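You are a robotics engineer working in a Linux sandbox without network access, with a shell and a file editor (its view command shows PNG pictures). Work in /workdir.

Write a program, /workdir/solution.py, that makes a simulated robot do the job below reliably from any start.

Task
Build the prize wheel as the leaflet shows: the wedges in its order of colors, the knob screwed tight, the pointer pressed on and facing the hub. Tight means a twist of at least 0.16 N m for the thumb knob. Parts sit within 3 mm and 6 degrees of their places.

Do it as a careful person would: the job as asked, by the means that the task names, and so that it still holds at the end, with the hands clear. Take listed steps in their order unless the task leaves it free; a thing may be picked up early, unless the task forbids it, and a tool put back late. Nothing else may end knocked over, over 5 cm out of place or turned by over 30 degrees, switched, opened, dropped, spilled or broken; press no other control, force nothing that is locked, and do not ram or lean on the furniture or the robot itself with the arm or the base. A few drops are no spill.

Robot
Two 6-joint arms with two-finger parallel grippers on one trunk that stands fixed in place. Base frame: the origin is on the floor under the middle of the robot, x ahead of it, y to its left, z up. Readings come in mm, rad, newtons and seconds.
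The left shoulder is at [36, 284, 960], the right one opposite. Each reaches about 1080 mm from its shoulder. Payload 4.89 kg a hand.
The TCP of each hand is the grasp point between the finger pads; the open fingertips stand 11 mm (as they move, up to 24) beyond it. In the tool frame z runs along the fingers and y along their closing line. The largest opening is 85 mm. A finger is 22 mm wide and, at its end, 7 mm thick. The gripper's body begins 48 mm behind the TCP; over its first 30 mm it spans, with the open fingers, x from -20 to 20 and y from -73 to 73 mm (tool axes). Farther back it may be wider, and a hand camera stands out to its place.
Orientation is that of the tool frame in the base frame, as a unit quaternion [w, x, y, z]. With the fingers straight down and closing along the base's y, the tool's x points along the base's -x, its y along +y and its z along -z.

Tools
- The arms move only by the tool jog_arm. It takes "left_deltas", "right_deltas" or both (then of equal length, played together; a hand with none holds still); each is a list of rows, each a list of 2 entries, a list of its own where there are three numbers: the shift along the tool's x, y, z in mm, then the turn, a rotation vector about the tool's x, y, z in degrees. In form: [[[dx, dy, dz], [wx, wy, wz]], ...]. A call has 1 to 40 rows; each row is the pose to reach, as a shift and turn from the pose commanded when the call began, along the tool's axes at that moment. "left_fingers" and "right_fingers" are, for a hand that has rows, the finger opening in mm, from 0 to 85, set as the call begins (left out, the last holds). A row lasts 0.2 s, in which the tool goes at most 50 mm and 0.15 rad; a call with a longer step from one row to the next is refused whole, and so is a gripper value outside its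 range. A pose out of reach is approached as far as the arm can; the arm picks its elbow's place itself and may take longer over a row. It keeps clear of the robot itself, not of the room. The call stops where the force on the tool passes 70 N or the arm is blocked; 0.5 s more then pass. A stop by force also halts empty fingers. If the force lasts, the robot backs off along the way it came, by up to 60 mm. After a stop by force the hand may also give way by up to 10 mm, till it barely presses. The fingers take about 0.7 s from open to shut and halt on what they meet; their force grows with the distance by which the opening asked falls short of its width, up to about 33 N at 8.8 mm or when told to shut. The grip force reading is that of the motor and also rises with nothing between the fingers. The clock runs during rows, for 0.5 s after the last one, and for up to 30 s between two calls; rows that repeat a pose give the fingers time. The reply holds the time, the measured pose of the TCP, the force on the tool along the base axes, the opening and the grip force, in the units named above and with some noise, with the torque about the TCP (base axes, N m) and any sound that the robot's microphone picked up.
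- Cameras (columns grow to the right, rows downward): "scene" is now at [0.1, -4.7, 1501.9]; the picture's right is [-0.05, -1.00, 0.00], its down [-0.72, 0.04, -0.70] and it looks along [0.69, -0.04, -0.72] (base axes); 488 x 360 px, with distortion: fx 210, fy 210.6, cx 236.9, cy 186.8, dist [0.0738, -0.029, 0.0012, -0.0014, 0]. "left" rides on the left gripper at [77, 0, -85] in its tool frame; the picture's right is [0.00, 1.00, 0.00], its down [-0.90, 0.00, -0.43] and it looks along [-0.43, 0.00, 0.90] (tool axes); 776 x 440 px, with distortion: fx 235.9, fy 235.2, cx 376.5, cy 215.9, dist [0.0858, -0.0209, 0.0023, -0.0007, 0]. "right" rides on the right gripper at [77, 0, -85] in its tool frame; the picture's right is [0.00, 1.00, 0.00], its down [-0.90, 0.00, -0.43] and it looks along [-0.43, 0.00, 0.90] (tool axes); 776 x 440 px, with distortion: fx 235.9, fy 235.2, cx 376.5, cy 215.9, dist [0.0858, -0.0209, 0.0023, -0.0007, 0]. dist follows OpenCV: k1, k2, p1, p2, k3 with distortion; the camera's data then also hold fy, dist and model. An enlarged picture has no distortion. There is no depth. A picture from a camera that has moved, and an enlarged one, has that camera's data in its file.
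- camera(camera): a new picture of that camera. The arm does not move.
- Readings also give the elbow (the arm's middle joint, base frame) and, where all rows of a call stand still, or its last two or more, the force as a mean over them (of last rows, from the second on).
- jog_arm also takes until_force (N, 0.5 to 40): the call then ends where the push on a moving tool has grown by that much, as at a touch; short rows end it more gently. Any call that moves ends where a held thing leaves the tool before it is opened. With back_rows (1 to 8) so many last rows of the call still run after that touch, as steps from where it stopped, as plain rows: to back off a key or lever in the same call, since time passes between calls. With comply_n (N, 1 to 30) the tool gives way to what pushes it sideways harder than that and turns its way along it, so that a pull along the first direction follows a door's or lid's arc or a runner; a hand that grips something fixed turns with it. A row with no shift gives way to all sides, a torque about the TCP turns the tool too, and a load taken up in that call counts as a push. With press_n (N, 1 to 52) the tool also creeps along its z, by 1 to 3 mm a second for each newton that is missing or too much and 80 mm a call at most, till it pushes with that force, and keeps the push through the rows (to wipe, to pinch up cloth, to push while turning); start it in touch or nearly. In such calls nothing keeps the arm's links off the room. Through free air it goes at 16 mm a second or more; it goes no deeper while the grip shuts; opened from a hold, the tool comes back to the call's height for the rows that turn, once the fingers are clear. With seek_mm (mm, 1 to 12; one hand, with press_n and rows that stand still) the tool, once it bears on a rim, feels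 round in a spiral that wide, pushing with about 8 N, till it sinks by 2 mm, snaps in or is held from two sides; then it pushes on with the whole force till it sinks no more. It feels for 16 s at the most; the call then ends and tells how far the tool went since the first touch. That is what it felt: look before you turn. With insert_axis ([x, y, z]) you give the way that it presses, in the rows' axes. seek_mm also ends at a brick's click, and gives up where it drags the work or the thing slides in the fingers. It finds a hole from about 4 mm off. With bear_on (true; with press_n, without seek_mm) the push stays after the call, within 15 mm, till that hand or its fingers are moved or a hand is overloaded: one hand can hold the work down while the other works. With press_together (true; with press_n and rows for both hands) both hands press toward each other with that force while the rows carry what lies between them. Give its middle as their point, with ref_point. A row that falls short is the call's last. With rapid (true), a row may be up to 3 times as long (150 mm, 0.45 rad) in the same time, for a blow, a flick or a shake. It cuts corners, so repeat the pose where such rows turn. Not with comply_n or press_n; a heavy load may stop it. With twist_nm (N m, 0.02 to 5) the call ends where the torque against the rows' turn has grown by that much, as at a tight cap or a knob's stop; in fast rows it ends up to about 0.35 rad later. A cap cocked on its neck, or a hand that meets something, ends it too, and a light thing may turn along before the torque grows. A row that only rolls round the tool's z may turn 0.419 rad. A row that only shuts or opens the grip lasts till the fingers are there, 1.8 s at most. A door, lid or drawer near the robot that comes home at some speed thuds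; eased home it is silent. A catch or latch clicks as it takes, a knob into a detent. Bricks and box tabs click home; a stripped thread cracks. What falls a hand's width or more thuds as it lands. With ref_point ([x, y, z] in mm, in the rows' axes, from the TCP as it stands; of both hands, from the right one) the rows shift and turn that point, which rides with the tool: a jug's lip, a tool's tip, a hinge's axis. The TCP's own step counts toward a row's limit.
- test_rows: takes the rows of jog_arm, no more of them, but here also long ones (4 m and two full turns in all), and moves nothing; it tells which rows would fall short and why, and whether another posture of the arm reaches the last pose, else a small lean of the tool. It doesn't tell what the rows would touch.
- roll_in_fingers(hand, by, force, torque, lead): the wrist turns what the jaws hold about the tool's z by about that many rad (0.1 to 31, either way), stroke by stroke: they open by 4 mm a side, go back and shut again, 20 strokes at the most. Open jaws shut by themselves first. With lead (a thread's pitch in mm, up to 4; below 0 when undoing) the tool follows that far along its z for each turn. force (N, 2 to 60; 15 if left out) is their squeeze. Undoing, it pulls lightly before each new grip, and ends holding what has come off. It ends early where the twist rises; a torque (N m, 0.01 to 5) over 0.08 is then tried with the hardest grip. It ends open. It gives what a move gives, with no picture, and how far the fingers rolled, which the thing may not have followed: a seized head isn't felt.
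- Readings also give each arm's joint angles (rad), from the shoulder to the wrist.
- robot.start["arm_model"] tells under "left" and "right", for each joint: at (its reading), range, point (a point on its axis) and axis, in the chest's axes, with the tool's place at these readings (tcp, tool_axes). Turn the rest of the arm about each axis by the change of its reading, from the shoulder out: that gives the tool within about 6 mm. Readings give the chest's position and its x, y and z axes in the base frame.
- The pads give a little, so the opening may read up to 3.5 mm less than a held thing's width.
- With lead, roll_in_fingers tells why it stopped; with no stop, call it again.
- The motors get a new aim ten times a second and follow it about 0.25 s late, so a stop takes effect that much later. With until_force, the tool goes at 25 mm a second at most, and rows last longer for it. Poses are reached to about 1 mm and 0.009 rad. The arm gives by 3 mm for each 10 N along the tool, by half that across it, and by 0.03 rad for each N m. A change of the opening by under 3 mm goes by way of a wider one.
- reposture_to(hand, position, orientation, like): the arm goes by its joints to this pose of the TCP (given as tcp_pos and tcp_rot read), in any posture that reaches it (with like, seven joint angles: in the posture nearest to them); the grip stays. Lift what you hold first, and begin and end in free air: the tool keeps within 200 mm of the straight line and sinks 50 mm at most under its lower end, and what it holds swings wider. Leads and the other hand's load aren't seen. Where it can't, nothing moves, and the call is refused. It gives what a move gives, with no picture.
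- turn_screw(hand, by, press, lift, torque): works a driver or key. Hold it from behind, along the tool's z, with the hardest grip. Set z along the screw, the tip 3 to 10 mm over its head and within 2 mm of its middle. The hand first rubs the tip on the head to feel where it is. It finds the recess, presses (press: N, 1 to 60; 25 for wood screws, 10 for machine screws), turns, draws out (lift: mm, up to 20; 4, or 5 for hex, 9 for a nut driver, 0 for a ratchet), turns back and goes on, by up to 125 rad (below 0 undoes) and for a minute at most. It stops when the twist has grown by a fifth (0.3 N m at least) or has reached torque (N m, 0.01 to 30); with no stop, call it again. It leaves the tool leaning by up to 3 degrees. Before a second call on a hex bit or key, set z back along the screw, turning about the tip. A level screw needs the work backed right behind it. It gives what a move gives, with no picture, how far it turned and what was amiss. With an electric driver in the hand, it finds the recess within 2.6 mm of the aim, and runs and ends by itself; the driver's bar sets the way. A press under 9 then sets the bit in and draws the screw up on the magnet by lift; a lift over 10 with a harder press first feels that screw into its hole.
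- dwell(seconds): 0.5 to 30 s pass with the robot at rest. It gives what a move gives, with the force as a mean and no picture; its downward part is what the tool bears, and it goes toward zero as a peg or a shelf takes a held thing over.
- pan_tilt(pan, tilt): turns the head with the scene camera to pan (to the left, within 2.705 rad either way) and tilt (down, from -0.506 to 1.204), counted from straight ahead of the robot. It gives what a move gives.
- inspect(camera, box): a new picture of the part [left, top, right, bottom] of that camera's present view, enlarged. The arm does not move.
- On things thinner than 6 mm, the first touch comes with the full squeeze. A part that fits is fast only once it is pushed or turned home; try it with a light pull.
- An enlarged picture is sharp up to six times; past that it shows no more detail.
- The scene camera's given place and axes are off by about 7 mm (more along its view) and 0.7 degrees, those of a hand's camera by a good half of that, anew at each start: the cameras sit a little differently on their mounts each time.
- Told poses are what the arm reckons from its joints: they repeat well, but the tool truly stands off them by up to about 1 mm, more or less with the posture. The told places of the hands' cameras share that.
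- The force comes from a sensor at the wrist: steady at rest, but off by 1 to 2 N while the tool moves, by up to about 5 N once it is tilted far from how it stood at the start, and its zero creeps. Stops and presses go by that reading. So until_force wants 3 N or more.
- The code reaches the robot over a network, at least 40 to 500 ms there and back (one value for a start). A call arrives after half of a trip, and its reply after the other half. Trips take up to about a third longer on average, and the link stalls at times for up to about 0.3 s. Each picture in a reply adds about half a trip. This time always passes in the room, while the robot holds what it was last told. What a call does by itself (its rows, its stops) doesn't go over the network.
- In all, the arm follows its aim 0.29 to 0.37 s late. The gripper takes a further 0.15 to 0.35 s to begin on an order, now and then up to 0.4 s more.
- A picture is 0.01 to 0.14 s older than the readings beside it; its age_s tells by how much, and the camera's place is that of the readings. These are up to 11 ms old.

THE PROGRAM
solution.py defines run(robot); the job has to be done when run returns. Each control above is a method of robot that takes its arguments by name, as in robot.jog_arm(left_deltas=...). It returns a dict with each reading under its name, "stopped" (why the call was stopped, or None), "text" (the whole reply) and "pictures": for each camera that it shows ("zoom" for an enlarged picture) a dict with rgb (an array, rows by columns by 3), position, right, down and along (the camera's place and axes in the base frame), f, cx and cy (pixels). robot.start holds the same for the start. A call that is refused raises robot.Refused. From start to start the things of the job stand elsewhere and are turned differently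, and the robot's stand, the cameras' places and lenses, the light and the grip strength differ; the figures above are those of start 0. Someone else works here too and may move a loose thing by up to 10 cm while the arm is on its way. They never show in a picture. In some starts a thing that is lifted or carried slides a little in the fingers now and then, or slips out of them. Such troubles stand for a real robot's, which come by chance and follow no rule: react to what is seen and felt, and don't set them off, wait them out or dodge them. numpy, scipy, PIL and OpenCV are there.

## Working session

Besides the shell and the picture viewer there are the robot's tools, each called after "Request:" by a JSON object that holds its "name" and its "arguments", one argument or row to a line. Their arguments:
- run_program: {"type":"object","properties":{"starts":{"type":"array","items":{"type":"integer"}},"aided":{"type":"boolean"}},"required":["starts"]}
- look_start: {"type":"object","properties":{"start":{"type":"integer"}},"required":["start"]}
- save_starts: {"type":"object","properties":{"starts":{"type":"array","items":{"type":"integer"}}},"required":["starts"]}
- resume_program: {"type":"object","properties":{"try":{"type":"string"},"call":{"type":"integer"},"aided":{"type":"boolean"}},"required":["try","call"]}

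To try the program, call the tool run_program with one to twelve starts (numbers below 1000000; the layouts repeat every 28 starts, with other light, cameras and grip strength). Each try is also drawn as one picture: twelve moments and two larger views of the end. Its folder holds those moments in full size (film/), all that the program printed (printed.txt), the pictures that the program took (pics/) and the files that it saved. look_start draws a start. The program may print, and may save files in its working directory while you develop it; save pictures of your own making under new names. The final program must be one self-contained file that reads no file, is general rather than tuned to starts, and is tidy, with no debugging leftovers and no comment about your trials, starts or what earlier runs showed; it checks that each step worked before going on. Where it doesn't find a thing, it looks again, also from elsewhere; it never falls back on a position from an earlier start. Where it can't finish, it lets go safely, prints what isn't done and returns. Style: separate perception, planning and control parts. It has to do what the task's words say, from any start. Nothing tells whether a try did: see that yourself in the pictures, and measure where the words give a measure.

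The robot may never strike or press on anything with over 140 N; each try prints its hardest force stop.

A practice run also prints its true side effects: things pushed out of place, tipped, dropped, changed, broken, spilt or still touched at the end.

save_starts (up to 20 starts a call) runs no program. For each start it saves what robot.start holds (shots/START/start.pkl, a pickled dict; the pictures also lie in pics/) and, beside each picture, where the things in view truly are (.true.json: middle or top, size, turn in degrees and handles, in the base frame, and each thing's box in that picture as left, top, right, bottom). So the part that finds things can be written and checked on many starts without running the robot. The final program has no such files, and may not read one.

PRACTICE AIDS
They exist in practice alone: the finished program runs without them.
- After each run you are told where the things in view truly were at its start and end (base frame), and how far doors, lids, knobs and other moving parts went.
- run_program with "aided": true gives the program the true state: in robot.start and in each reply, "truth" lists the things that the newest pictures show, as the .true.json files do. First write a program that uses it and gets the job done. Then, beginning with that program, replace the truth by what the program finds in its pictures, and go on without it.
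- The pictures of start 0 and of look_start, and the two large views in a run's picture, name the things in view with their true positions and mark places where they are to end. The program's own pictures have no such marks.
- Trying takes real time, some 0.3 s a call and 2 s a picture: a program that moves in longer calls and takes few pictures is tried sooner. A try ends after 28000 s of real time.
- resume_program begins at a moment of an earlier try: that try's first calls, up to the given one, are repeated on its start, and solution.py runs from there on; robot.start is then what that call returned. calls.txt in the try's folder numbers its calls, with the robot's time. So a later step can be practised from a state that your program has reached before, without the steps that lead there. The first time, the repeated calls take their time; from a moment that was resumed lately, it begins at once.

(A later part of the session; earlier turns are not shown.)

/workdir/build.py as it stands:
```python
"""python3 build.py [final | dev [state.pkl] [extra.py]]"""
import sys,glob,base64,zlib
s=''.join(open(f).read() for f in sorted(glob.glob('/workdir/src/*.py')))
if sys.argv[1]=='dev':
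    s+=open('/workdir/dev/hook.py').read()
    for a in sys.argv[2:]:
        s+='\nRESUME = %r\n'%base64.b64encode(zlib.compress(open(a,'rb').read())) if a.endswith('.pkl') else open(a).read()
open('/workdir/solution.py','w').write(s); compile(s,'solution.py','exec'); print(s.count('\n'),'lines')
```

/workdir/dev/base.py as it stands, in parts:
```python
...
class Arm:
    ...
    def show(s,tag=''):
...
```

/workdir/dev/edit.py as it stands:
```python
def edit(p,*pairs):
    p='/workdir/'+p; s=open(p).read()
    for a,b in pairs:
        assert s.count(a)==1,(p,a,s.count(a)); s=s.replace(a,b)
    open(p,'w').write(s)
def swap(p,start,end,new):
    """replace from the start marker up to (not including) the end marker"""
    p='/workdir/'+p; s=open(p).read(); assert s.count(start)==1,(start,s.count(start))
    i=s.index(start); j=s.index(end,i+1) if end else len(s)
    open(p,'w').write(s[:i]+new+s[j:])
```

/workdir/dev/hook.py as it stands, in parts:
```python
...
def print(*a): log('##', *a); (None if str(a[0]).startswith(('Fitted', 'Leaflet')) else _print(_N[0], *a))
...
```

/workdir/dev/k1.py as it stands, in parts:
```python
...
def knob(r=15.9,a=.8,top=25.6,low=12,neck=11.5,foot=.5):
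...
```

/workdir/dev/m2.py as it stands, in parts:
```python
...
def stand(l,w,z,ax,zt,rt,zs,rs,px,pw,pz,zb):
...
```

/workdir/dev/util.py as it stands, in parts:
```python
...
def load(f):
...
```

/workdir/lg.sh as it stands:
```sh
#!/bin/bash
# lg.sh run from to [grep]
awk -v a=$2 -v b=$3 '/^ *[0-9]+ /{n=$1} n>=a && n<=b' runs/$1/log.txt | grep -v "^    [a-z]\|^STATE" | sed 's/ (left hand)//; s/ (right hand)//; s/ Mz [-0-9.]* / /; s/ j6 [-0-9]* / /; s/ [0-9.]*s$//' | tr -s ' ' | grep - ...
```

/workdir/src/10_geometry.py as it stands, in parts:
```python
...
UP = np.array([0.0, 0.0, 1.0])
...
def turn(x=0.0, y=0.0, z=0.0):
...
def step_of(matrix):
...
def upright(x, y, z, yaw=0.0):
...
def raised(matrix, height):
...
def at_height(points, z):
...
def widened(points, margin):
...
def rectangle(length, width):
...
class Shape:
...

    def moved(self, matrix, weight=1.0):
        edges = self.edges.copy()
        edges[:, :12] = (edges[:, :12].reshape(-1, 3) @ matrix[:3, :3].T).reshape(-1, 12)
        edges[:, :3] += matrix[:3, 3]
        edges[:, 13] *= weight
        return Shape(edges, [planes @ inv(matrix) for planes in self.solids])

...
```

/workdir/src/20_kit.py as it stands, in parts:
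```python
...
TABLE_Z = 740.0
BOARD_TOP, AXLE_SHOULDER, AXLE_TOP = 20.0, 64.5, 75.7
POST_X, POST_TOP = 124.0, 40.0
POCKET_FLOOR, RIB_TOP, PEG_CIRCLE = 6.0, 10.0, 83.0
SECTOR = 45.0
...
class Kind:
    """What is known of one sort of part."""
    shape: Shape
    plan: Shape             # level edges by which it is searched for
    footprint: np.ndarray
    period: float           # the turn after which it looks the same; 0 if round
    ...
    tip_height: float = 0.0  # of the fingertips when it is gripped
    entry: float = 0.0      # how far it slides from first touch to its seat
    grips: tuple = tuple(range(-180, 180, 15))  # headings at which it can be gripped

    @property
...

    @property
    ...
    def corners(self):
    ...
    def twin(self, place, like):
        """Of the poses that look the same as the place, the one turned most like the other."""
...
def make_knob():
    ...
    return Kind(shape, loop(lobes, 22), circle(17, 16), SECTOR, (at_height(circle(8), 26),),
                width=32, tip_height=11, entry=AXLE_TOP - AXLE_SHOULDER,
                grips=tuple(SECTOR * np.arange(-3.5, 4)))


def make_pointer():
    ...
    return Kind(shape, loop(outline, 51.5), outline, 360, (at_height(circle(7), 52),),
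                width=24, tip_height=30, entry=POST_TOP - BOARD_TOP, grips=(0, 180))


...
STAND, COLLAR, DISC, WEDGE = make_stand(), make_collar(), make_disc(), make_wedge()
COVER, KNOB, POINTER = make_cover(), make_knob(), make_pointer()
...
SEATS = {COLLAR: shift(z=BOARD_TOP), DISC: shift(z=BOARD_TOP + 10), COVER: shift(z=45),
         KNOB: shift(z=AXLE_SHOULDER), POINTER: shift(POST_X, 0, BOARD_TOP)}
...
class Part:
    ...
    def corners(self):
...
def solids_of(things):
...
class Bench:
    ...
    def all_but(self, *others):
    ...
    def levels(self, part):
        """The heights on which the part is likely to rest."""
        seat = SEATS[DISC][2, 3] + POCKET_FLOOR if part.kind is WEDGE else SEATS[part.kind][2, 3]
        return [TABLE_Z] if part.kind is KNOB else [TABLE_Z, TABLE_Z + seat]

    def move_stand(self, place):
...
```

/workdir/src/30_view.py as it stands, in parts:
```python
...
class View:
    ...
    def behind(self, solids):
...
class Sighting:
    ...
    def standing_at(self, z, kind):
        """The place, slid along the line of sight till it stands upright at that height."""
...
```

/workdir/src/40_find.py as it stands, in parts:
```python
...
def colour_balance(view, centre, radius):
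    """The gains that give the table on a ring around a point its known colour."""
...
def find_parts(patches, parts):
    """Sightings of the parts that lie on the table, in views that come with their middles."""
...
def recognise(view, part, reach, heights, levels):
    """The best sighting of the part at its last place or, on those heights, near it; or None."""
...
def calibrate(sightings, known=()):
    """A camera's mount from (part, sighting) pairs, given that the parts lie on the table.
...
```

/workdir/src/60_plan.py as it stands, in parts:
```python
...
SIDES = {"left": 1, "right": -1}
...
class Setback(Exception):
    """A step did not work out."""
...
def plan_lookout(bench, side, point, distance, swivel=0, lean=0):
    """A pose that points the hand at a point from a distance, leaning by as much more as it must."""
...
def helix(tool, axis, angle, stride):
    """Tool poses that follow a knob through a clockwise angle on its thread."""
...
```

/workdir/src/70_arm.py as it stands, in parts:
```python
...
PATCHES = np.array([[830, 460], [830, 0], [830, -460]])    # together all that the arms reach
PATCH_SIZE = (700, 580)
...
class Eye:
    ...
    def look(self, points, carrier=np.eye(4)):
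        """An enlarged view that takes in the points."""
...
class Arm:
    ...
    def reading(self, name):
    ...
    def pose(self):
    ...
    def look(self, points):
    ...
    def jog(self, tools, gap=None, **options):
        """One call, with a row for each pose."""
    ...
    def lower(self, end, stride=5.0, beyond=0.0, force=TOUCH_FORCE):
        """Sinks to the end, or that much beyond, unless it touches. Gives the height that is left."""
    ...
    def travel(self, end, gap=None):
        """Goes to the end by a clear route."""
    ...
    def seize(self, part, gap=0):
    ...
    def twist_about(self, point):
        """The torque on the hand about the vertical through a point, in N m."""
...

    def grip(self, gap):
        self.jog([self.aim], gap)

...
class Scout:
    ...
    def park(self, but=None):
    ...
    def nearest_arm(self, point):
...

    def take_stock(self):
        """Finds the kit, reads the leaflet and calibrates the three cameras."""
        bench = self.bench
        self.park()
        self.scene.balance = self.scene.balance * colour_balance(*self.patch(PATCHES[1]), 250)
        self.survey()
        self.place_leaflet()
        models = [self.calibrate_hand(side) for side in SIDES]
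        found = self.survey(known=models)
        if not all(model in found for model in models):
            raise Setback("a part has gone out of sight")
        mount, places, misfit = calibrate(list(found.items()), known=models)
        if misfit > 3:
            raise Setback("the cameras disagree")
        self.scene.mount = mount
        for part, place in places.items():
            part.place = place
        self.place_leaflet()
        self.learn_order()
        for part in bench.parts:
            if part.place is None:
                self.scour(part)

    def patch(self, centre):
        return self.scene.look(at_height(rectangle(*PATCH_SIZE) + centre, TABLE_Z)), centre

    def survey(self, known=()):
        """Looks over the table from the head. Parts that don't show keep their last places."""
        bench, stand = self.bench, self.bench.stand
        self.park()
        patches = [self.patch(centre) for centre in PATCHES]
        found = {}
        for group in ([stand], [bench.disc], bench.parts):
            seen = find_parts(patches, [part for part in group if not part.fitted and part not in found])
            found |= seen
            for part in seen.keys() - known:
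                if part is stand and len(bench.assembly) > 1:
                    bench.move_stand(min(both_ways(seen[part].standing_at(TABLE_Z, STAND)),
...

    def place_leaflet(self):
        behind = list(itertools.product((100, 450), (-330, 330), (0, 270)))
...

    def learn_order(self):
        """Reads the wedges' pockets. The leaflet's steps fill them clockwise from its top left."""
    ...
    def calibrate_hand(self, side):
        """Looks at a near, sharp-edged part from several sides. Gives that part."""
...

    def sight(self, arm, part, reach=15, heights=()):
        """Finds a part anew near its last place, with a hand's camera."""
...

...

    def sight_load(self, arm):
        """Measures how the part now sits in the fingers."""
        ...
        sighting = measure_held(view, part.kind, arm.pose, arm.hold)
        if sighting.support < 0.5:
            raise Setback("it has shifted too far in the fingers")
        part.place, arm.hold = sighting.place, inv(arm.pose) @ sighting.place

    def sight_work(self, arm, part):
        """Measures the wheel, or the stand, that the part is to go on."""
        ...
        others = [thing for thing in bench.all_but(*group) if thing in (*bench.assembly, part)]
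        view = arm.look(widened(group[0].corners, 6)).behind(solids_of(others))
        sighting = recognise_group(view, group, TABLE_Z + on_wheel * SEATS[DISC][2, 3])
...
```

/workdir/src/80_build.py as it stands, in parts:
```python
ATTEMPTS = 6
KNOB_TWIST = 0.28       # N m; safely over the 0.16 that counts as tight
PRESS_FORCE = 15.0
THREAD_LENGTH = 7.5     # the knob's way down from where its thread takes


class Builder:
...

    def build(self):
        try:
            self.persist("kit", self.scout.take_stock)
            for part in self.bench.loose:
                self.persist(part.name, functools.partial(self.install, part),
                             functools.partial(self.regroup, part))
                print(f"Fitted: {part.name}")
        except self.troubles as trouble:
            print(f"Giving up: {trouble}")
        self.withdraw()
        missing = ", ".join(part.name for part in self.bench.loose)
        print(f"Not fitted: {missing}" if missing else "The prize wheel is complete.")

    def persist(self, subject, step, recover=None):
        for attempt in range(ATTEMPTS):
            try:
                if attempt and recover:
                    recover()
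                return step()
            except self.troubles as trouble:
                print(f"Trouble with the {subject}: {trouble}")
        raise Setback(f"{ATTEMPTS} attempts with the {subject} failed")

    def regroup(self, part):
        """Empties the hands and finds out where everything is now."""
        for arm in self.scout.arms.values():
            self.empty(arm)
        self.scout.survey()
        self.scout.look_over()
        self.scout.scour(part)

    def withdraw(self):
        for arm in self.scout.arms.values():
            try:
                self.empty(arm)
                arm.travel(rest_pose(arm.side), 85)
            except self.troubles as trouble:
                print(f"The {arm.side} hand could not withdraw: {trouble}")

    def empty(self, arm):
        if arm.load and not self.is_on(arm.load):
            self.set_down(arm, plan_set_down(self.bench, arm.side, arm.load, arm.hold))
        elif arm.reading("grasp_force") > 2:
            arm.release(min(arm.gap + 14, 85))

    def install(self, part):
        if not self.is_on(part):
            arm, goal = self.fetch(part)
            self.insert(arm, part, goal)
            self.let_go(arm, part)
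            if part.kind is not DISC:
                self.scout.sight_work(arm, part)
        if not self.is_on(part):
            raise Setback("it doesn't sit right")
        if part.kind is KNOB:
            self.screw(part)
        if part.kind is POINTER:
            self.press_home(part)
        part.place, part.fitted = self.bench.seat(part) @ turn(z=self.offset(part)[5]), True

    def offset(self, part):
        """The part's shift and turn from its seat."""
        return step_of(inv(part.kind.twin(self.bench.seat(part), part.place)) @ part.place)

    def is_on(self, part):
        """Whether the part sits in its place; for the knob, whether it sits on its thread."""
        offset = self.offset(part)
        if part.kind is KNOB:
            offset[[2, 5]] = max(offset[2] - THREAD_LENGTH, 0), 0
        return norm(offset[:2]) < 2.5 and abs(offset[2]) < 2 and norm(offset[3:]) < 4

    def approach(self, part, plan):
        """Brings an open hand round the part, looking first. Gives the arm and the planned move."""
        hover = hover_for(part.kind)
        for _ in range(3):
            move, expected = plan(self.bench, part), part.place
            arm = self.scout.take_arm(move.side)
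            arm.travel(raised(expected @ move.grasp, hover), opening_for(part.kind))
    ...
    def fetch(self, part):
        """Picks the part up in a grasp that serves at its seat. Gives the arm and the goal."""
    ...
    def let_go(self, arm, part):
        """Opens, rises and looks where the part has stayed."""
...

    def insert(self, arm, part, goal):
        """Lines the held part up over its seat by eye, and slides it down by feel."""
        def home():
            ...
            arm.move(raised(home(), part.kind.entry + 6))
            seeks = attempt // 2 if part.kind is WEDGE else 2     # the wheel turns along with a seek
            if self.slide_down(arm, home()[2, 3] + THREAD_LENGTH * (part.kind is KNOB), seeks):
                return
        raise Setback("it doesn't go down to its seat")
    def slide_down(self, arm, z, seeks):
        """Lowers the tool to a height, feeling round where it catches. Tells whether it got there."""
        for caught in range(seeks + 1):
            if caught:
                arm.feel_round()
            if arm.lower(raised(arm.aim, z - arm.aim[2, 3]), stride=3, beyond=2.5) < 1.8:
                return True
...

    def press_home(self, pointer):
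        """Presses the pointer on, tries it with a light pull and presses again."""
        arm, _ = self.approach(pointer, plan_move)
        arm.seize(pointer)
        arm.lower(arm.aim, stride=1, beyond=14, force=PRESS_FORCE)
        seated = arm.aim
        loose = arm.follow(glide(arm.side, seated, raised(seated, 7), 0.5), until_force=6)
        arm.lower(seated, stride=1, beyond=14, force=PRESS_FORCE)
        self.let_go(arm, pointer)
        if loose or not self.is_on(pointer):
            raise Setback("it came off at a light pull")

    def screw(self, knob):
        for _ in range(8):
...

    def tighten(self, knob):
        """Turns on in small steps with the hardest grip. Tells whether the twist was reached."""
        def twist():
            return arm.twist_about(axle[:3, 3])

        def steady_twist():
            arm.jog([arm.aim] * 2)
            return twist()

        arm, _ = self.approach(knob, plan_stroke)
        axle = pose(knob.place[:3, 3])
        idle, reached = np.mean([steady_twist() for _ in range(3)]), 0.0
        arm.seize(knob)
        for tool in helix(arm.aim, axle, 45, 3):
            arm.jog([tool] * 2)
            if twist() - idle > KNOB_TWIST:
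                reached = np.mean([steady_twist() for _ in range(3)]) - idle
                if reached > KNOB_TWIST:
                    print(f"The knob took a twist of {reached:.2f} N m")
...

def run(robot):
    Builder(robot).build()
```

```bash
cd /workdir && python3 - <<'E'
import sys; sys.path.insert(0,'dev')
from edit import *
edit('src/10_geometry.py',
("    def moved(self, matrix, weight=1.0):","    def moved(self, matrix):"),
("        edges[:, 13] *= weight\n",""))
edit('src/20_kit.py',
("""    entry: float = 0.0      # how far it slides from first touch to its seat
""","""    entry: float = 0.0      # its way from first touch to its seat
    drive: float = 0.0      # the last of that way, which takes screwing or pressing
"""),
("entry=AXLE_TOP - AXLE_SHOULDER,\n","entry=AXLE_TOP - AXLE_SHOULDER, drive=7.5,\n"),
("entry=POST_TOP - BOARD_TOP, grips","entry=POST_TOP - BOARD_TOP, drive=2, grips"),
("""        seat = SEATS[DISC][2, 3] + POCKET_FLOOR if part.kind is WEDGE else SEATS[part.kind][2, 3]
        return [TABLE_Z] if part.kind is KNOB else [TABLE_Z, TABLE_Z + seat]
""","""        if part.kind in (STAND, KNOB):
            return [TABLE_Z]
        seat = SEATS[DISC][2, 3] + POCKET_FLOOR if part.kind is WEDGE else SEATS[part.kind][2, 3]
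        return [TABLE_Z, TABLE_Z + seat]
"""))
swap('src/70_arm.py','    def take_stock(self):','    def place_leaflet(self):','''    def take_stock(self):
        """Finds the kit, reads the leaflet and calibrates the three cameras."""
        bench = self.bench
        self.park()
        self.scene.balance = self.scene.balance * colour_balance(*self.patch(PATCHES[1]), 250)
        found = self.survey()
        if not any(part.kind is WEDGE for part in found):
            raise Setback("the kit doesn't show")
        bench.area = np.vstack([part.corners[:, :2] for part in found])
        if bench.stand.place is None:
            self.scour(bench.stand)
        self.place_leaflet()
        self.calibrate_scene([self.calibrate_hand(side) for side in SIDES])
        self.place_leaflet()
        self.learn_order()
        for part in bench.parts:
            if part.place is None:
                self.scour(part)
        bench.stand.fitted = True

    def patch(self, centre):
        return self.scene.look(at_height(rectangle(*PATCH_SIZE) + centre, TABLE_Z)), centre

    def survey(self, known=()):
        """Looks over the table from the head. Parts that don't show keep their last places."""
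        bench, found = self.bench, {}
        self.park()
        patches = [self.patch(centre) for centre in PATCHES]
        for group in ([bench.stand], [bench.disc], bench.parts):
            screens = solids_of(thing for thing in bench.all_but() if thing.fitted or thing in found)
            found |= find_parts([(view.behind(screens), centre) for view, centre in patches],
                                [part for part in group if not (part.fitted or part in found)])
            for part in found.keys() - known:
                part.place = found[part].standing_at(TABLE_Z, part.kind)
        return found

''')
swap('src/70_arm.py','    def sight(self, arm, part','    def sight_load','''    def calibrate_scene(self, models):
        """Fits the head's camera to the parts that the hands' cameras have measured."""
        found = self.survey(known=models)
        if not all(model in found for model in models):
            raise Setback("a part has gone out of sight")
        mount, places, misfit = calibrate(list(found.items()), known=models)
        if misfit > 3:
            raise Setback("the cameras disagree")
        self.scene.mount = mount
        for part, place in places.items():
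            part.place = place

    def sight(self, arm, part, reach=15, heights=()):
        """Finds a part anew near its last place, with a hand's camera."""
        screens = solids_of(thing for thing in self.bench.assembly if thing is not part)
        view = arm.look(widened(part.corners, reach)).behind(screens)
        heights = [part.place[2, 3], *heights]
        sighting = recognise(view, part, reach, heights, self.bench.levels(part))
        if sighting is None:
            raise Setback(f"the {part.name} is not where it was")
        part.place = sighting.place
        return sighting

    def scour(self, part, hints=()):
        """Searches with the hands' cameras, around the hinted places and then all over."""
        area, heights = self.bench.area, TABLE_Z + np.arange(0, 75, 9)
        spots = [hint[:2, 3] + [ahead, 0] for ahead in (0, 60) for hint in hints if hint is not None]
        spots += itertools.product(*(np.arange(axis.min() + 60, axis.max(), 190) for axis in area.T))
        for spot in spots:
            arm = self.nearest_arm(spot)
            part.place = upright(*spot, TABLE_Z)
            try:
                for distance, reach in ((190, 110), (80, 25)):
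                    point = part.place[:3, 3] + part.kind.height * UP / 2
                    arm.travel(plan_lookout(self.bench, arm.side, point, distance), 85)
                    self.sight(arm, part, reach, heights)
                return
            except Setback:
                part.place = None
        raise Setback(f"the {part.name} is nowhere to be seen")

    def look_over(self):
        """Measures the stand and the wheel from above. Gives the arm that did."""
        bench = self.bench
        arm = self.nearest_arm(bench.stand.place[:3, 3])
        arm.travel(plan_lookout(bench, arm.side, bench.stand.place[:3, 3], 150), 85)
        self.sight_work(arm, bench.collar, 100)
        if bench.wheel:
            self.sight_work(arm, bench.cover)
        return arm

''')
edit('src/70_arm.py',
("    def sight_work(self, arm, part):","    def sight_work(self, arm, part, reach=6):"),
("widened(group[0].corners, 6)","widened(group[0].corners, reach)"),
("""        if sighting.support < 0.5:
            raise Setback("the stand or""","""        if sighting.support < 0.45:
            raise Setback("the stand or"""),
('''    def grip(self, gap):''','''    def settle(self, tool):
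        """A small step and a pause, for a steady reading. Gives the upward force on the hand."""
        self.jog([tool] * 4)
        return self.reading("wrist_force")[2]

    def grip(self, gap):'''))

edit('src/80_build.py',
("""KNOB_TWIST = 0.28       # N m; safely over the 0.16 that counts as tight
PRESS_FORCE = 15.0
THREAD_LENGTH = 7.5     # the knob's way down from where its thread takes
""","""TIGHT_TWIST, FULL_TWIST = 0.2, 0.38     # N m; safely over the 0.16 that counts as tight
PRESS_FORCE, PULL_FORCE = 15.0, 2.0
"""))
swap('src/80_build.py','    def build(self):','    def persist','''    def build(self):
        bench = self.bench
        try:
            self.persist("kit", self.scout.take_stock)
            for last in (bench.wedges[-1], bench.pointer):      # the cover locks the wedges in
                self.fit_up_to(last)
                self.persist("review", self.review)
                self.fit_up_to(last)
        except self.troubles as trouble:
            print(f"Giving up: {trouble}")
        self.withdraw()
        missing = ", ".join(part.name for part in bench.loose)
        print(f"Not fitted: {missing}" if missing else "The prize wheel is complete.")

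    def fit_up_to(self, last):
        parts = self.bench.parts
        for part in parts[:parts.index(last) + 1]:
            if not part.fitted:
                self.persist(part.name, functools.partial(self.install, part),
                             functools.partial(self.regroup, part))
                print(f"Fitted: {part.name}")

''')
swap('src/80_build.py','    def regroup(self, part):','    def withdraw','''    def regroup(self, part):
        """Empties the hands and finds out where everything is now."""
        for arm in self.scout.arms.values():
            self.empty(arm)
        last = part.place
        self.scout.survey()
        self.scout.look_over()
        hints = [part.place] * (part.place is not last) + [last, self.bench.seat(part)]
        self.scout.scour(part, hints)

    def review(self):
        """Looks at the fitted parts that show. One that isn't in its place counts as loose again."""
        arm = self.scout.look_over()
        for part in self.bench.assembly:
            if part.kind not in (STAND, COLLAR, DISC):
                part.fitted = False
                try:
                    self.scout.sight(arm, part)
                    self.accept(part)
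                except Setback:
                    print(f"The {part.name} needs a closer look")
                    part.place = None

''')
swap('src/80_build.py','    def install(self, part):','    def approach','''    def install(self, part):
        if part.place is None:
            self.scout.scour(part, [self.bench.seat(part)])
        if not self.is_on(part):
            arm, goal = self.fetch(part)
            self.insert(arm, part, goal)
            self.leave_on(arm, part)
        if part.kind is KNOB:
            self.screw(part)
        if part.kind is POINTER:
            self.press_home(part)
        self.accept(part)

    def accept(self, part):
        if not self.is_on(part):
            raise Setback("it doesn't sit right")
        part.place, part.fitted = self.bench.seat(part) @ turn(z=self.offset(part)[5]), True

    def offset(self, part):
        """The part's shift and turn from its seat."""
        return step_of(inv(part.kind.twin(self.bench.seat(part), part.place)) @ part.place)

    def is_on(self, part):
        """Whether the part sits in its place, or has only to be screwed or pressed home."""
        offset = self.offset(part)
        aside, height, tilt, yaw = norm(offset[:2]), offset[2], norm(offset[3:5]), abs(offset[5])
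        if part.kind is WEDGE:
            return aside < 2.5 and abs(height) < 1.5 and tilt < 1.8 and yaw < 3
        threaded = aside < 6    # so near, the axle or the post runs through it and centres it
        return threaded and -3 < height < part.kind.drive + 2 and tilt < 3 and (yaw < 5 or part.kind is KNOB)

''')
edit('src/80_build.py',
('''    def insert(self, arm, part, goal):''','''    def leave_on(self, arm, part):
        """Lets go of a part on its seat, and checks by eye that it is on."""
        self.let_go(arm, part)
        if part.kind is not DISC:
            self.scout.sight_work(arm, part)
        if not self.is_on(part):
            raise Setback("it doesn't sit right")

    def insert(self, arm, part, goal):'''),
("""            seeks = attempt // 2 if part.kind is WEDGE else 2     # the wheel turns along with a seek
            if self.slide_down(arm, home()[2, 3] + THREAD_LENGTH * (part.kind is KNOB), seeks):
""","""            seeks = attempt // 2 if part.kind is WEDGE else 2     # a seek would turn the wheel along
            if self.slide_down(arm, home()[2, 3] + part.kind.drive, seeks):
"""),
("""        for caught in range(seeks + 1):""","""        slack = max(1.8, arm.load.kind.entry / 8)   # a part well down the axle drops the rest
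        for caught in range(seeks + 1):"""),
("beyond=2.5) < 1.8:","beyond=2.5) < slack:"))
swap('src/80_build.py','    def press_home','    def screw','''    def press_home(self, pointer):
        """Presses the pointer on, tries it with a light pull and presses again."""
        arm, _ = self.approach(pointer, plan_move)
        idle = arm.settle(arm.aim)
        arm.seize(pointer)
        arm.lower(arm.aim, stride=1, beyond=14, force=PRESS_FORCE)
        fast = any(idle - arm.settle(raised(arm.aim, 0.3)) > PULL_FORCE for _ in range(12))
        arm.lower(arm.aim, stride=1, beyond=14, force=PRESS_FORCE)
        self.leave_on(arm, pointer)
        if not fast:
            raise Setback("it came off at a light pull")

''')
swap('src/80_build.py','    def tighten','def run(robot)','''    def tighten(self, knob):
        """Turns on in small steps with the hardest grip. Tells whether the knob got tight."""
        arm, _ = self.approach(knob, plan_stroke)
        axle, twists = knob.place[:3, 3], []
        arm.settle(arm.aim)
        idle = arm.twist_about(axle)
        arm.seize(knob)
        for tool in helix(arm.aim, pose(axle), SECTOR, 2.5):
            arm.settle(tool)
            twists.append(arm.twist_about(axle) - idle)
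            if twists[-1] > FULL_TWIST:
                break
        self.leave_on(arm, knob)
        print(f"The knob took a twist of {max(twists):.2f} N m")
        return twists[-1] > FULL_TWIST or np.median(twists) > TIGHT_TWIST


''')
E
./lg.sh 012_start20 8 24 "sight|calib|##"; ls runs/012_start20/o01*
```

```text
10 sight black wedge [ 727. -181.4 744. ] y16.1 t2.0 sup 0.90 col 0.02 moved [-21.4 23. 4. 1.4 -1.4 0. ] free [ 0.8 0.8 -0.6] 0.90 err [-1.2 1.3 4. 1.4 -1.4 0.1] tilt 0
calib [0.0, -0.66, 3.7, -0.06, -0.11, -0.08] loss 0.38
12 sight black wedge [ 727.8 -181.8 740.1] y16.1 t0.1 sup 0.90 col 0.01 moved [ 0.2 1.6 0.1 0. -0. 0.3] free [ 0.1 0.1 -0.5] 0.91 err [-0.6 0.7 0.1 0. -0. 0.1] tilt 0
calib [-0.15, -0.99, 3.41, 0.11, -0.07, -0.07] loss 0.41
14 sight black wedge [ 727.6 -182.6 740. ] y16.0 t0.1 sup 0.90 col 0.02 moved [ 0.3 -0.3 0. 0. 0.1 -0. ] free [-0.1 0.1 0.2] 0.91 err [-1. -0.1 0. 0. 0.1 0. ] tilt 0
calib [-0.42, -1.69, 3.57, -0.09, -0.04, 0.02] loss 0.42
16 sight black wedge [ 728.2 -181.7 739.8] y16.1 t0.1 sup 0.91 col 0.03 moved [ 1. 0.7 -0.2 0. 0.1 0.1] free [-0.4 0.2 0.4] 0.92 err [-0.2 0.6 -0.2 0. 0.1 0.1] tilt 0
calib [-1.87, -0.5, 3.76, 0.14, 0.43, 0.07] loss 0.75
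18 sight black wedge NONE 0.5s [ 727.8 -182.3 740. ] y16.1 t0.0 err [-19. -53.7 0. 0. 0. -12.9] tilt 0
## Trouble with the kit: the black wedge is not where it was
runs/012_start20/o010_black_wedge.jpg
runs/012_start20/o012_black_wedge.jpg
runs/012_start20/o014_black_wedge.jpg
runs/012_start20/o016_black_wedge.jpg
runs/012_start20/o018_none_black_wedge.jpg
```

```bash
cd /workdir && python3 build.py dev && python3 -c "
import solution"
```

```text
1786 lines
```

Request:
{"name": "run_program", "arguments": {
  "starts": [57,58,60,61,63,64,66,68],
  "aided": true
}}

```text
start 57: the program ran to its end; ended at 684 s after 433 calls; force stops 0; side effects: none; picture: runs/013_start57/film.png
truly, at the start (base frame, mm): wheel stand middle [745.0, 44.0, 778.0], turned -90.0 degrees; glide collar middle [583.0, 224.0, 745.0], turned -92.0 degrees; ribbed disc middle [809.0, 363.0, 754.0], turned 106.0 degrees; red wedge middle [836.0, -426.0, 753.0], turned 55.0 degrees; white wedge middle [553.0, -38.0, 753.0], turned 51.0 degrees; blue wedge middle [584.0, -436.0, 753.0], turned 93.0 degrees; yellow wedge middle [622.0, -286.0, 753.0], turned -171.0 degrees; purple wedge middle [960.0, -140.0, 753.0], turned 9.0 degrees; green wedge middle [918.0, -251.0, 753.0], turned 25.0 degrees; black wedge middle [784.0, -238.0, 753.0], turned 53.0 degrees; orange wedge middle [658.0, -183.0, 753.0], turned -167.0 degrees; hub cover middle [606.0, 439.0, 749.0], turned 47.0 degrees; thumb knob middle [624.0, 520.0, 753.0], turned 155.0 degrees; arrow pointer middle [641.0, 322.0, 766.0], turned 126.0 degrees
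truly, at the end (base frame, mm): wheel stand middle [744.0, 44.0, 778.0], turned -90.0 degrees; glide collar middle [745.0, 64.0, 765.0], turned -89.0 degrees; ribbed disc middle [745.0, 64.0, 784.0], turned 91.0 degrees; red wedge middle [746.0, 6.0, 789.0], turned -90.0 degrees; white wedge middle [786.0, 23.0, 789.0], turned -44.0 degrees; blue wedge middle [803.0, 65.0, 789.0], turned 1.0 degrees; yellow wedge middle [786.0, 106.0, 789.0], turned 46.0 degrees; purple wedge middle [745.0, 123.0, 789.0], turned 91.0 degrees; green wedge middle [702.0, 105.0, 789.0], turned 136.0 degrees; black wedge middle [687.0, 64.0, 789.0], turned -179.0 degrees; orange wedge middle [704.0, 23.0, 789.0], turned -135.0 degrees; hub cover middle [745.0, 64.0, 794.0], turned 17.0 degrees; thumb knob middle [744.0, 64.0, 818.0], turned 89.0 degrees; arrow pointer middle [744.0, -43.0, 786.0], turned -91.0 degrees
65 Trouble with the disc: the fingers don't hold it
372 The knob took a twist of 0.52 N m
433 The prize wheel is complete.
calls 433 cpu 79 wall 1150

start 58: the program ran to its end; ended at 695 s after 409 calls; force stops 0; side effects: none; picture: runs/013_start58/film.png
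truly, at the start (base frame, mm): wheel stand middle [785.0, -79.0, 778.0], turned -5.0 degrees; glide collar middle [703.0, 293.0, 745.0], turned -137.0 degrees; ribbed disc middle [893.0, 219.0, 754.0], turned -71.0 degrees; red wedge middle [673.0, -387.0, 753.0], turned 52.0 degrees; white wedge middle [826.0, -292.0, 753.0], turned -149.0 degrees; blue wedge middle [1059.0, -397.0, 753.0], turned -150.0 degrees; yellow wedge middle [941.0, -305.0, 753.0], turned 97.0 degrees; purple wedge middle [987.0, -169.0, 753.0], turned -103.0 degrees; green wedge middle [1041.0, -519.0, 753.0], turned -107.0 degrees; black wedge middle [899.0, -426.0, 753.0], turned 2.0 degrees; orange wedge middle [745.0, -619.0, 753.0], turned 102.0 degrees; hub cover middle [696.0, 124.0, 749.0], turned 56.0 degrees; thumb knob middle [813.0, 385.0, 753.0], turned -57.0 degrees; arrow pointer middle [718.0, 405.0, 766.0], turned 90.0 degrees
truly, at the end (base frame, mm): wheel stand middle [783.0, -79.0, 778.0], turned -5.0 degrees; glide collar middle [764.0, -77.0, 765.0], turned -155.0 degrees; ribbed disc middle [764.0, -77.0, 784.0], turned -99.0 degrees; red wedge middle [822.0, -87.0, 789.0], turned -10.0 degrees; white wedge middle [812.0, -43.0, 789.0], turned 36.0 degrees; blue wedge middle [773.0, -19.0, 789.0], turned 81.0 degrees; yellow wedge middle [729.0, -30.0, 789.0], turned 126.0 degrees; purple wedge middle [706.0, -68.0, 789.0], turned 171.0 degrees; green wedge middle [716.0, -111.0, 789.0], turned -144.0 degrees; black wedge middle [754.0, -135.0, 789.0], turned -99.0 degrees; orange wedge middle [798.0, -125.0, 789.0], turned -54.0 degrees; hub cover middle [764.0, -77.0, 794.0], turned 33.0 degrees; thumb knob middle [763.0, -77.0, 818.0], turned -95.0 degrees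; arrow pointer middle [870.0, -86.0, 786.0], turned -5.0 degrees
354 The knob took a twist of 0.54 N m
409 The prize wheel is complete.
calls 409 cpu 59 wall 1096

start 60: the program ran to its end; ended at 776 s after 443 calls; force stops 0; side effects: none; picture: runs/013_start60/film.png
truly, at the start (base frame, mm): wheel stand middle [797.0, 14.0, 778.0], turned -91.0 degrees; glide collar middle [630.0, 48.0, 745.0], turned 5.0 degrees; ribbed disc middle [895.0, 308.0, 754.0], turned 104.0 degrees; red wedge middle [784.0, -292.0, 753.0], turned 0.0 degrees; white wedge middle [669.0, -194.0, 753.0], turned 160.0 degrees; blue wedge middle [882.0, -292.0, 753.0], turned -86.0 degrees; yellow wedge middle [731.0, -425.0, 753.0], turned -111.0 degrees; purple wedge middle [770.0, -172.0, 753.0], turned -2.0 degrees; green wedge middle [915.0, -173.0, 753.0], turned 81.0 degrees; black wedge middle [676.0, -321.0, 753.0], turned -5.0 degrees; orange wedge middle [907.0, -401.0, 753.0], turned 83.0 degrees; hub cover middle [690.0, 309.0, 749.0], turned 93.0 degrees; thumb knob middle [676.0, 397.0, 753.0], turned -11.0 degrees; arrow pointer middle [730.0, 527.0, 766.0], turned -155.0 degrees
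truly, at the end (base frame, mm): wheel stand middle [797.0, 14.0, 778.0], turned -91.0 degrees; glide collar middle [798.0, 34.0, 765.0], turned 12.0 degrees; ribbed disc middle [797.0, 34.0, 784.0], turned 93.0 degrees; red wedge middle [799.0, -24.0, 789.0], turned -87.0 degrees; white wedge middle [840.0, -6.0, 789.0], turned -42.0 degrees; blue wedge middle [856.0, 38.0, 789.0], turned 3.0 degrees; yellow wedge middle [837.0, 77.0, 789.0], turned 48.0 degrees; purple wedge middle [794.0, 93.0, 789.0], turned 93.0 degrees; green wedge middle [753.0, 73.0, 789.0], turned 138.0 degrees; black wedge middle [739.0, 31.0, 789.0], turned -177.0 degrees; orange wedge middle [757.0, -9.0, 789.0], turned -133.0 degrees; hub cover middle [798.0, 34.0, 794.0], turned 78.0 degrees; thumb knob middle [797.0, 34.0, 818.0], turned -46.0 degrees; arrow pointer middle [796.0, -73.0, 786.0], turned -90.0 degrees
137 Trouble with the red wedge: the fingers don't hold it
194 Trouble with the black wedge: the fingers don't hold it
382 The knob took a twist of 0.54 N m
443 The prize wheel is complete.
calls 443 cpu 86 wall 1228

start 61: the program ran to its end; ended at 981 s after 523 calls; force stops 0; side effects: none; picture: runs/013_start61/film.png
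truly, at the start (base frame, mm): wheel stand middle [793.0, -12.0, 778.0], turned 2.0 degrees; glide collar middle [600.0, -90.0, 745.0], turned -9.0 degrees; ribbed disc middle [814.0, 283.0, 754.0], turned 7.0 degrees; red wedge middle [731.0, -341.0, 753.0], turned 3.0 degrees; white wedge middle [602.0, -198.0, 753.0], turned 113.0 degrees; blue wedge middle [983.0, -345.0, 753.0], turned 125.0 degrees; yellow wedge middle [609.0, -521.0, 753.0], turned 18.0 degrees; purple wedge middle [757.0, -175.0, 753.0], turned 0.0 degrees; green wedge middle [895.0, -185.0, 753.0], turned 99.0 degrees; black wedge middle [616.0, -346.0, 753.0], turned -35.0 degrees; orange wedge middle [851.0, -349.0, 753.0], turned 7.0 degrees; hub cover middle [631.0, 208.0, 749.0], turned 8.0 degrees; thumb knob middle [573.0, 57.0, 753.0], turned -26.0 degrees; arrow pointer middle [645.0, 416.0, 766.0], turned -103.0 degrees
truly, at the end (base frame, mm): wheel stand middle [794.0, -11.0, 778.0], turned 2.0 degrees; glide collar middle [773.0, -12.0, 765.0], turned -2.0 degrees; ribbed disc middle [774.0, -12.0, 784.0], turned 6.0 degrees; red wedge middle [832.0, -6.0, 789.0], turned 6.0 degrees; white wedge middle [810.0, 33.0, 789.0], turned 51.0 degrees; blue wedge middle [767.0, 46.0, 789.0], turned 96.0 degrees; yellow wedge middle [728.0, 24.0, 789.0], turned 141.0 degrees; purple wedge middle [716.0, -18.0, 789.0], turned -174.0 degrees; green wedge middle [737.0, -57.0, 789.0], turned -129.0 degrees; black wedge middle [779.0, -70.0, 789.0], turned -84.0 degrees; orange wedge middle [820.0, -49.0, 789.0], turned -39.0 degrees; hub cover middle [774.0, -12.0, 794.0], turned -21.0 degrees; thumb knob middle [774.0, -12.0, 818.0], turned -44.0 degrees; arrow pointer middle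 [881.0, -8.0, 786.0], turned 1.0 degrees
211 Trouble with the purple wedge: the purple wedge is not where it was
357 The knob took a twist of 0.60 N m
402 Trouble with the pointer: it came off at a light pull
438 Trouble with the pointer: it came off at a light pull
474 Trouble with the pointer: it came off at a light pull
523 The prize wheel is complete.
calls 523 cpu 107 wall 1673

start 63: the program ran to its end; ended at 617 s after 279 calls; force stops 0; side effects: none; picture: runs/013_start63/film.png
truly, at the start (base frame, mm): wheel stand middle [863.0, -47.0, 778.0], turned -88.0 degrees; glide collar middle [702.0, -64.0, 745.0], turned -32.0 degrees; ribbed disc middle [882.0, 223.0, 754.0], turned -75.0 degrees; red wedge middle [835.0, -397.0, 753.0], turned -180.0 degrees; white wedge middle [694.0, -252.0, 753.0], turned -178.0 degrees; blue wedge middle [1051.0, -286.0, 753.0], turned 68.0 degrees; yellow wedge middle [699.0, -466.0, 753.0], turned 175.0 degrees; purple wedge middle [829.0, -279.0, 753.0], turned 71.0 degrees; green wedge middle [939.0, -290.0, 753.0], turned -21.0 degrees; black wedge middle [707.0, -354.0, 753.0], turned 10.0 degrees; orange wedge middle [878.0, -531.0, 753.0], turned -9.0 degrees; hub cover middle [685.0, 84.0, 749.0], turned 3.0 degrees; thumb knob middle [919.0, 387.0, 753.0], turned 45.0 degrees; arrow pointer middle [691.0, 318.0, 766.0], turned -169.0 degrees
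truly, at the end (base frame, mm): wheel stand middle [862.0, -48.0, 778.0], turned -88.0 degrees; glide collar middle [862.0, -28.0, 765.0], turned -28.0 degrees; ribbed disc middle [862.0, -27.0, 784.0], turned -88.0 degrees; red wedge middle [864.0, -85.0, 789.0], turned -88.0 degrees; white wedge middle [904.0, -67.0, 789.0], turned -43.0 degrees; blue wedge middle [919.0, -25.0, 789.0], turned 2.0 degrees; yellow wedge middle [901.0, 15.0, 789.0], turned 47.0 degrees; purple wedge middle [821.0, -70.0, 808.0], turned 57.0 degrees; green wedge middle [819.0, 13.0, 789.0], turned 137.0 degrees; black wedge middle [803.0, -29.0, 789.0], turned -178.0 degrees; orange wedge middle [822.0, -71.0, 789.0], turned -133.0 degrees; hub cover middle [685.0, 84.0, 749.0], turned 3.0 degrees; thumb knob middle [919.0, 387.0, 753.0], turned 45.0 degrees; arrow pointer middle [691.0, 318.0, 766.0], turned -169.0 degrees
214 Trouble with the purple wedge: the fingers don't hold it
229 Trouble with the purple wedge: no grasp gets it to its seat
241 Trouble with the purple wedge: no grasp gets it to its seat
253 Trouble with the purple wedge: no grasp gets it to its seat
265 Trouble with the purple wedge: no grasp gets it to its seat
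277 Trouble with the purple wedge: no grasp gets it to its seat
277 Giving up: 6 attempts with the purple wedge failed
279 Not fitted: purple wedge, hub cover, knob, pointer
calls 279 cpu 146 wall 905

start 64: the program ran to its end; ended at 770 s after 443 calls; force stops 0; side effects: none; picture: runs/013_start64/film.png
truly, at the start (base frame, mm): wheel stand middle [867.0, 48.0, 778.0], turned -89.0 degrees; glide collar middle [735.0, 276.0, 745.0], turned 31.0 degrees; ribbed disc middle [903.0, 325.0, 754.0], turned 95.0 degrees; red wedge middle [939.0, -406.0, 753.0], turned -155.0 degrees; white wedge middle [678.0, -69.0, 753.0], turned 17.0 degrees; blue wedge middle [822.0, -242.0, 753.0], turned 176.0 degrees; yellow wedge middle [749.0, -465.0, 753.0], turned 37.0 degrees; purple wedge middle [823.0, -144.0, 753.0], turned -87.0 degrees; green wedge middle [972.0, -167.0, 753.0], turned -163.0 degrees; black wedge middle [705.0, -178.0, 753.0], turned 93.0 degrees; orange wedge middle [915.0, -272.0, 753.0], turned 177.0 degrees; hub cover middle [688.0, 95.0, 749.0], turned 147.0 degrees; thumb knob middle [872.0, 486.0, 753.0], turned 90.0 degrees; arrow pointer middle [664.0, 294.0, 766.0], turned 68.0 degrees
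truly, at the end (base frame, mm): wheel stand middle [866.0, 48.0, 778.0], turned -89.0 degrees; glide collar middle [866.0, 68.0, 765.0], turned 31.0 degrees; ribbed disc middle [866.0, 68.0, 784.0], turned 91.0 degrees; red wedge middle [866.0, 10.0, 789.0], turned -89.0 degrees; white wedge middle [908.0, 28.0, 789.0], turned -44.0 degrees; blue wedge middle [925.0, 69.0, 789.0], turned 1.0 degrees; yellow wedge middle [907.0, 111.0, 789.0], turned 46.0 degrees; purple wedge middle [865.0, 127.0, 789.0], turned 91.0 degrees; green wedge middle [824.0, 109.0, 789.0], turned 136.0 degrees; black wedge middle [808.0, 68.0, 789.0], turned -180.0 degrees; orange wedge middle [826.0, 27.0, 789.0], turned -135.0 degrees; hub cover middle [866.0, 69.0, 794.0], turned 157.0 degrees; thumb knob middle [866.0, 68.0, 818.0], turned 46.0 degrees; arrow pointer middle [867.0, -39.0, 786.0], turned -90.0 degrees
385 The knob took a twist of 0.40 N m
443 The prize wheel is complete.
calls 443 cpu 70 wall 1211

start 66: the program ran to its end; ended at 940 s after 511 calls; force stops 0; side effects: none; picture: runs/013_start66/film.png
truly, at the start (base frame, mm): wheel stand middle [867.0, 14.0, 778.0], turned -90.0 degrees; glide collar middle [725.0, 255.0, 745.0], turned 36.0 degrees; ribbed disc middle [893.0, 300.0, 754.0], turned -93.0 degrees; red wedge middle [797.0, -312.0, 753.0], turned -25.0 degrees; white wedge middle [672.0, -42.0, 753.0], turned 42.0 degrees; blue wedge middle [1095.0, -288.0, 753.0], turned 168.0 degrees; yellow wedge middle [767.0, -466.0, 753.0], turned 89.0 degrees; purple wedge middle [802.0, -181.0, 753.0], turned -115.0 degrees; green wedge middle [936.0, -220.0, 753.0], turned -127.0 degrees; black wedge middle [682.0, -339.0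, 753.0], turned 110.0 degrees; orange wedge middle [1012.0, -443.0, 753.0], turned 168.0 degrees; hub cover middle [724.0, 362.0, 749.0], turned 128.0 degrees; thumb knob middle [717.0, 152.0, 753.0], turned -26.0 degrees; arrow pointer middle [722.0, 537.0, 766.0], turned -71.0 degrees
truly, at the end (base frame, mm): wheel stand middle [867.0, 14.0, 778.0], turned -90.0 degrees; glide collar middle [867.0, 34.0, 765.0], turned 29.0 degrees; ribbed disc middle [867.0, 33.0, 784.0], turned -91.0 degrees; red wedge middle [865.0, -25.0, 789.0], turned -91.0 degrees; white wedge middle [907.0, -9.0, 789.0], turned -46.0 degrees; blue wedge middle [924.0, 32.0, 789.0], turned -1.0 degrees; yellow wedge middle [909.0, 74.0, 789.0], turned 44.0 degrees; purple wedge middle [868.0, 92.0, 789.0], turned 89.0 degrees; green wedge middle [827.0, 75.0, 789.0], turned 134.0 degrees; black wedge middle [808.0, 35.0, 789.0], turned 179.0 degrees; orange wedge middle [824.0, -7.0, 789.0], turned -136.0 degrees; hub cover middle [867.0, 33.0, 794.0], turned 118.0 degrees; thumb knob middle [867.0, 34.0, 818.0], turned -45.0 degrees; arrow pointer middle [867.0, -73.0, 786.0], turned -90.0 degrees
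152 Trouble with the white wedge: there is no clear way for the hand
401 The knob took a twist of 0.57 N m
409 Trouble with the pointer: the fingers don't hold it
464 Trouble with the pointer: it came off at a light pull
511 The prize wheel is complete.
calls 511 cpu 101 wall 1465

start 68: the program ran to its end; ended at 1191 s after 683 calls; force stops 15, the hardest at 87 N; side effects: none; picture: runs/013_start68/film.png
truly, at the start (base frame, mm): wheel stand middle [805.0, -57.0, 778.0], turned -91.0 degrees; glide collar middle [652.0, -288.0, 745.0], turned -29.0 degrees; ribbed disc middle [821.0, 272.0, 754.0], turned -84.0 degrees; red wedge middle [894.0, -457.0, 753.0], turned -68.0 degrees; white wedge middle [773.0, -335.0, 753.0], turned -167.0 degrees; blue wedge middle [672.0, -582.0, 753.0], turned -91.0 degrees; yellow wedge middle [834.0, -565.0, 753.0], turned 22.0 degrees; purple wedge middle [612.0, -97.0, 753.0], turned 150.0 degrees; green wedge middle [884.0, -254.0, 753.0], turned 25.0 degrees; black wedge middle [671.0, -444.0, 753.0], turned -57.0 degrees; orange wedge middle [781.0, -452.0, 753.0], turned 68.0 degrees; hub cover middle [647.0, 182.0, 749.0], turned -88.0 degrees; thumb knob middle [631.0, 63.0, 753.0], turned 25.0 degrees; arrow pointer middle [643.0, 277.0, 766.0], turned 21.0 degrees
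truly, at the end (base frame, mm): wheel stand middle [797.0, -67.0, 778.0], turned -93.0 degrees; glide collar middle [799.0, -47.0, 765.0], turned -4.0 degrees; ribbed disc middle [798.0, -47.0, 784.0], turned -100.0 degrees; red wedge middle [740.0, -239.0, 753.0], turned -90.0 degrees; white wedge middle [832.0, -96.0, 789.0], turned -55.0 degrees; blue wedge middle [856.0, -58.0, 789.0], turned -10.0 degrees; yellow wedge middle [846.0, -14.0, 789.0], turned 35.0 degrees; purple wedge middle [808.0, 9.0, 789.0], turned 80.0 degrees; green wedge middle [765.0, 0.0, 789.0], turned 125.0 degrees; black wedge middle [741.0, -38.0, 789.0], turned 170.0 degrees; orange wedge middle [751.0, -82.0, 789.0], turned -145.0 degrees; hub cover middle [799.0, -47.0, 794.0], turned -126.0 degrees; thumb knob middle [798.0, -47.0, 818.0], turned 42.0 degrees; arrow pointer middle [793.0, -154.0, 786.0], turned -93.0 degrees
12 Trouble with the kit: the purple wedge is not where it was
257 The red wedge needs a closer look
258 The orange wedge needs a closer look
379 The knob took a twist of 0.43 N m
424 The red wedge needs a closer look
425 The orange wedge needs a closer look
431 The pointer needs a closer look
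446 Trouble with the red wedge: it has shifted too far in the fingers
490 Trouble with the red wedge: it doesn't go down to its seat
537 Trouble with the red wedge: it doesn't go down to its seat
582 Trouble with the red wedge: it doesn't go down to its seat
628 Trouble with the red wedge: it doesn't go down to its seat
675 Trouble with the red wedge: it doesn't go down to its seat
675 Giving up: 6 attempts with the red wedge failed
683 Not fitted: red wedge, orange wedge, pointer
calls 683 cpu 203 wall 2436
```

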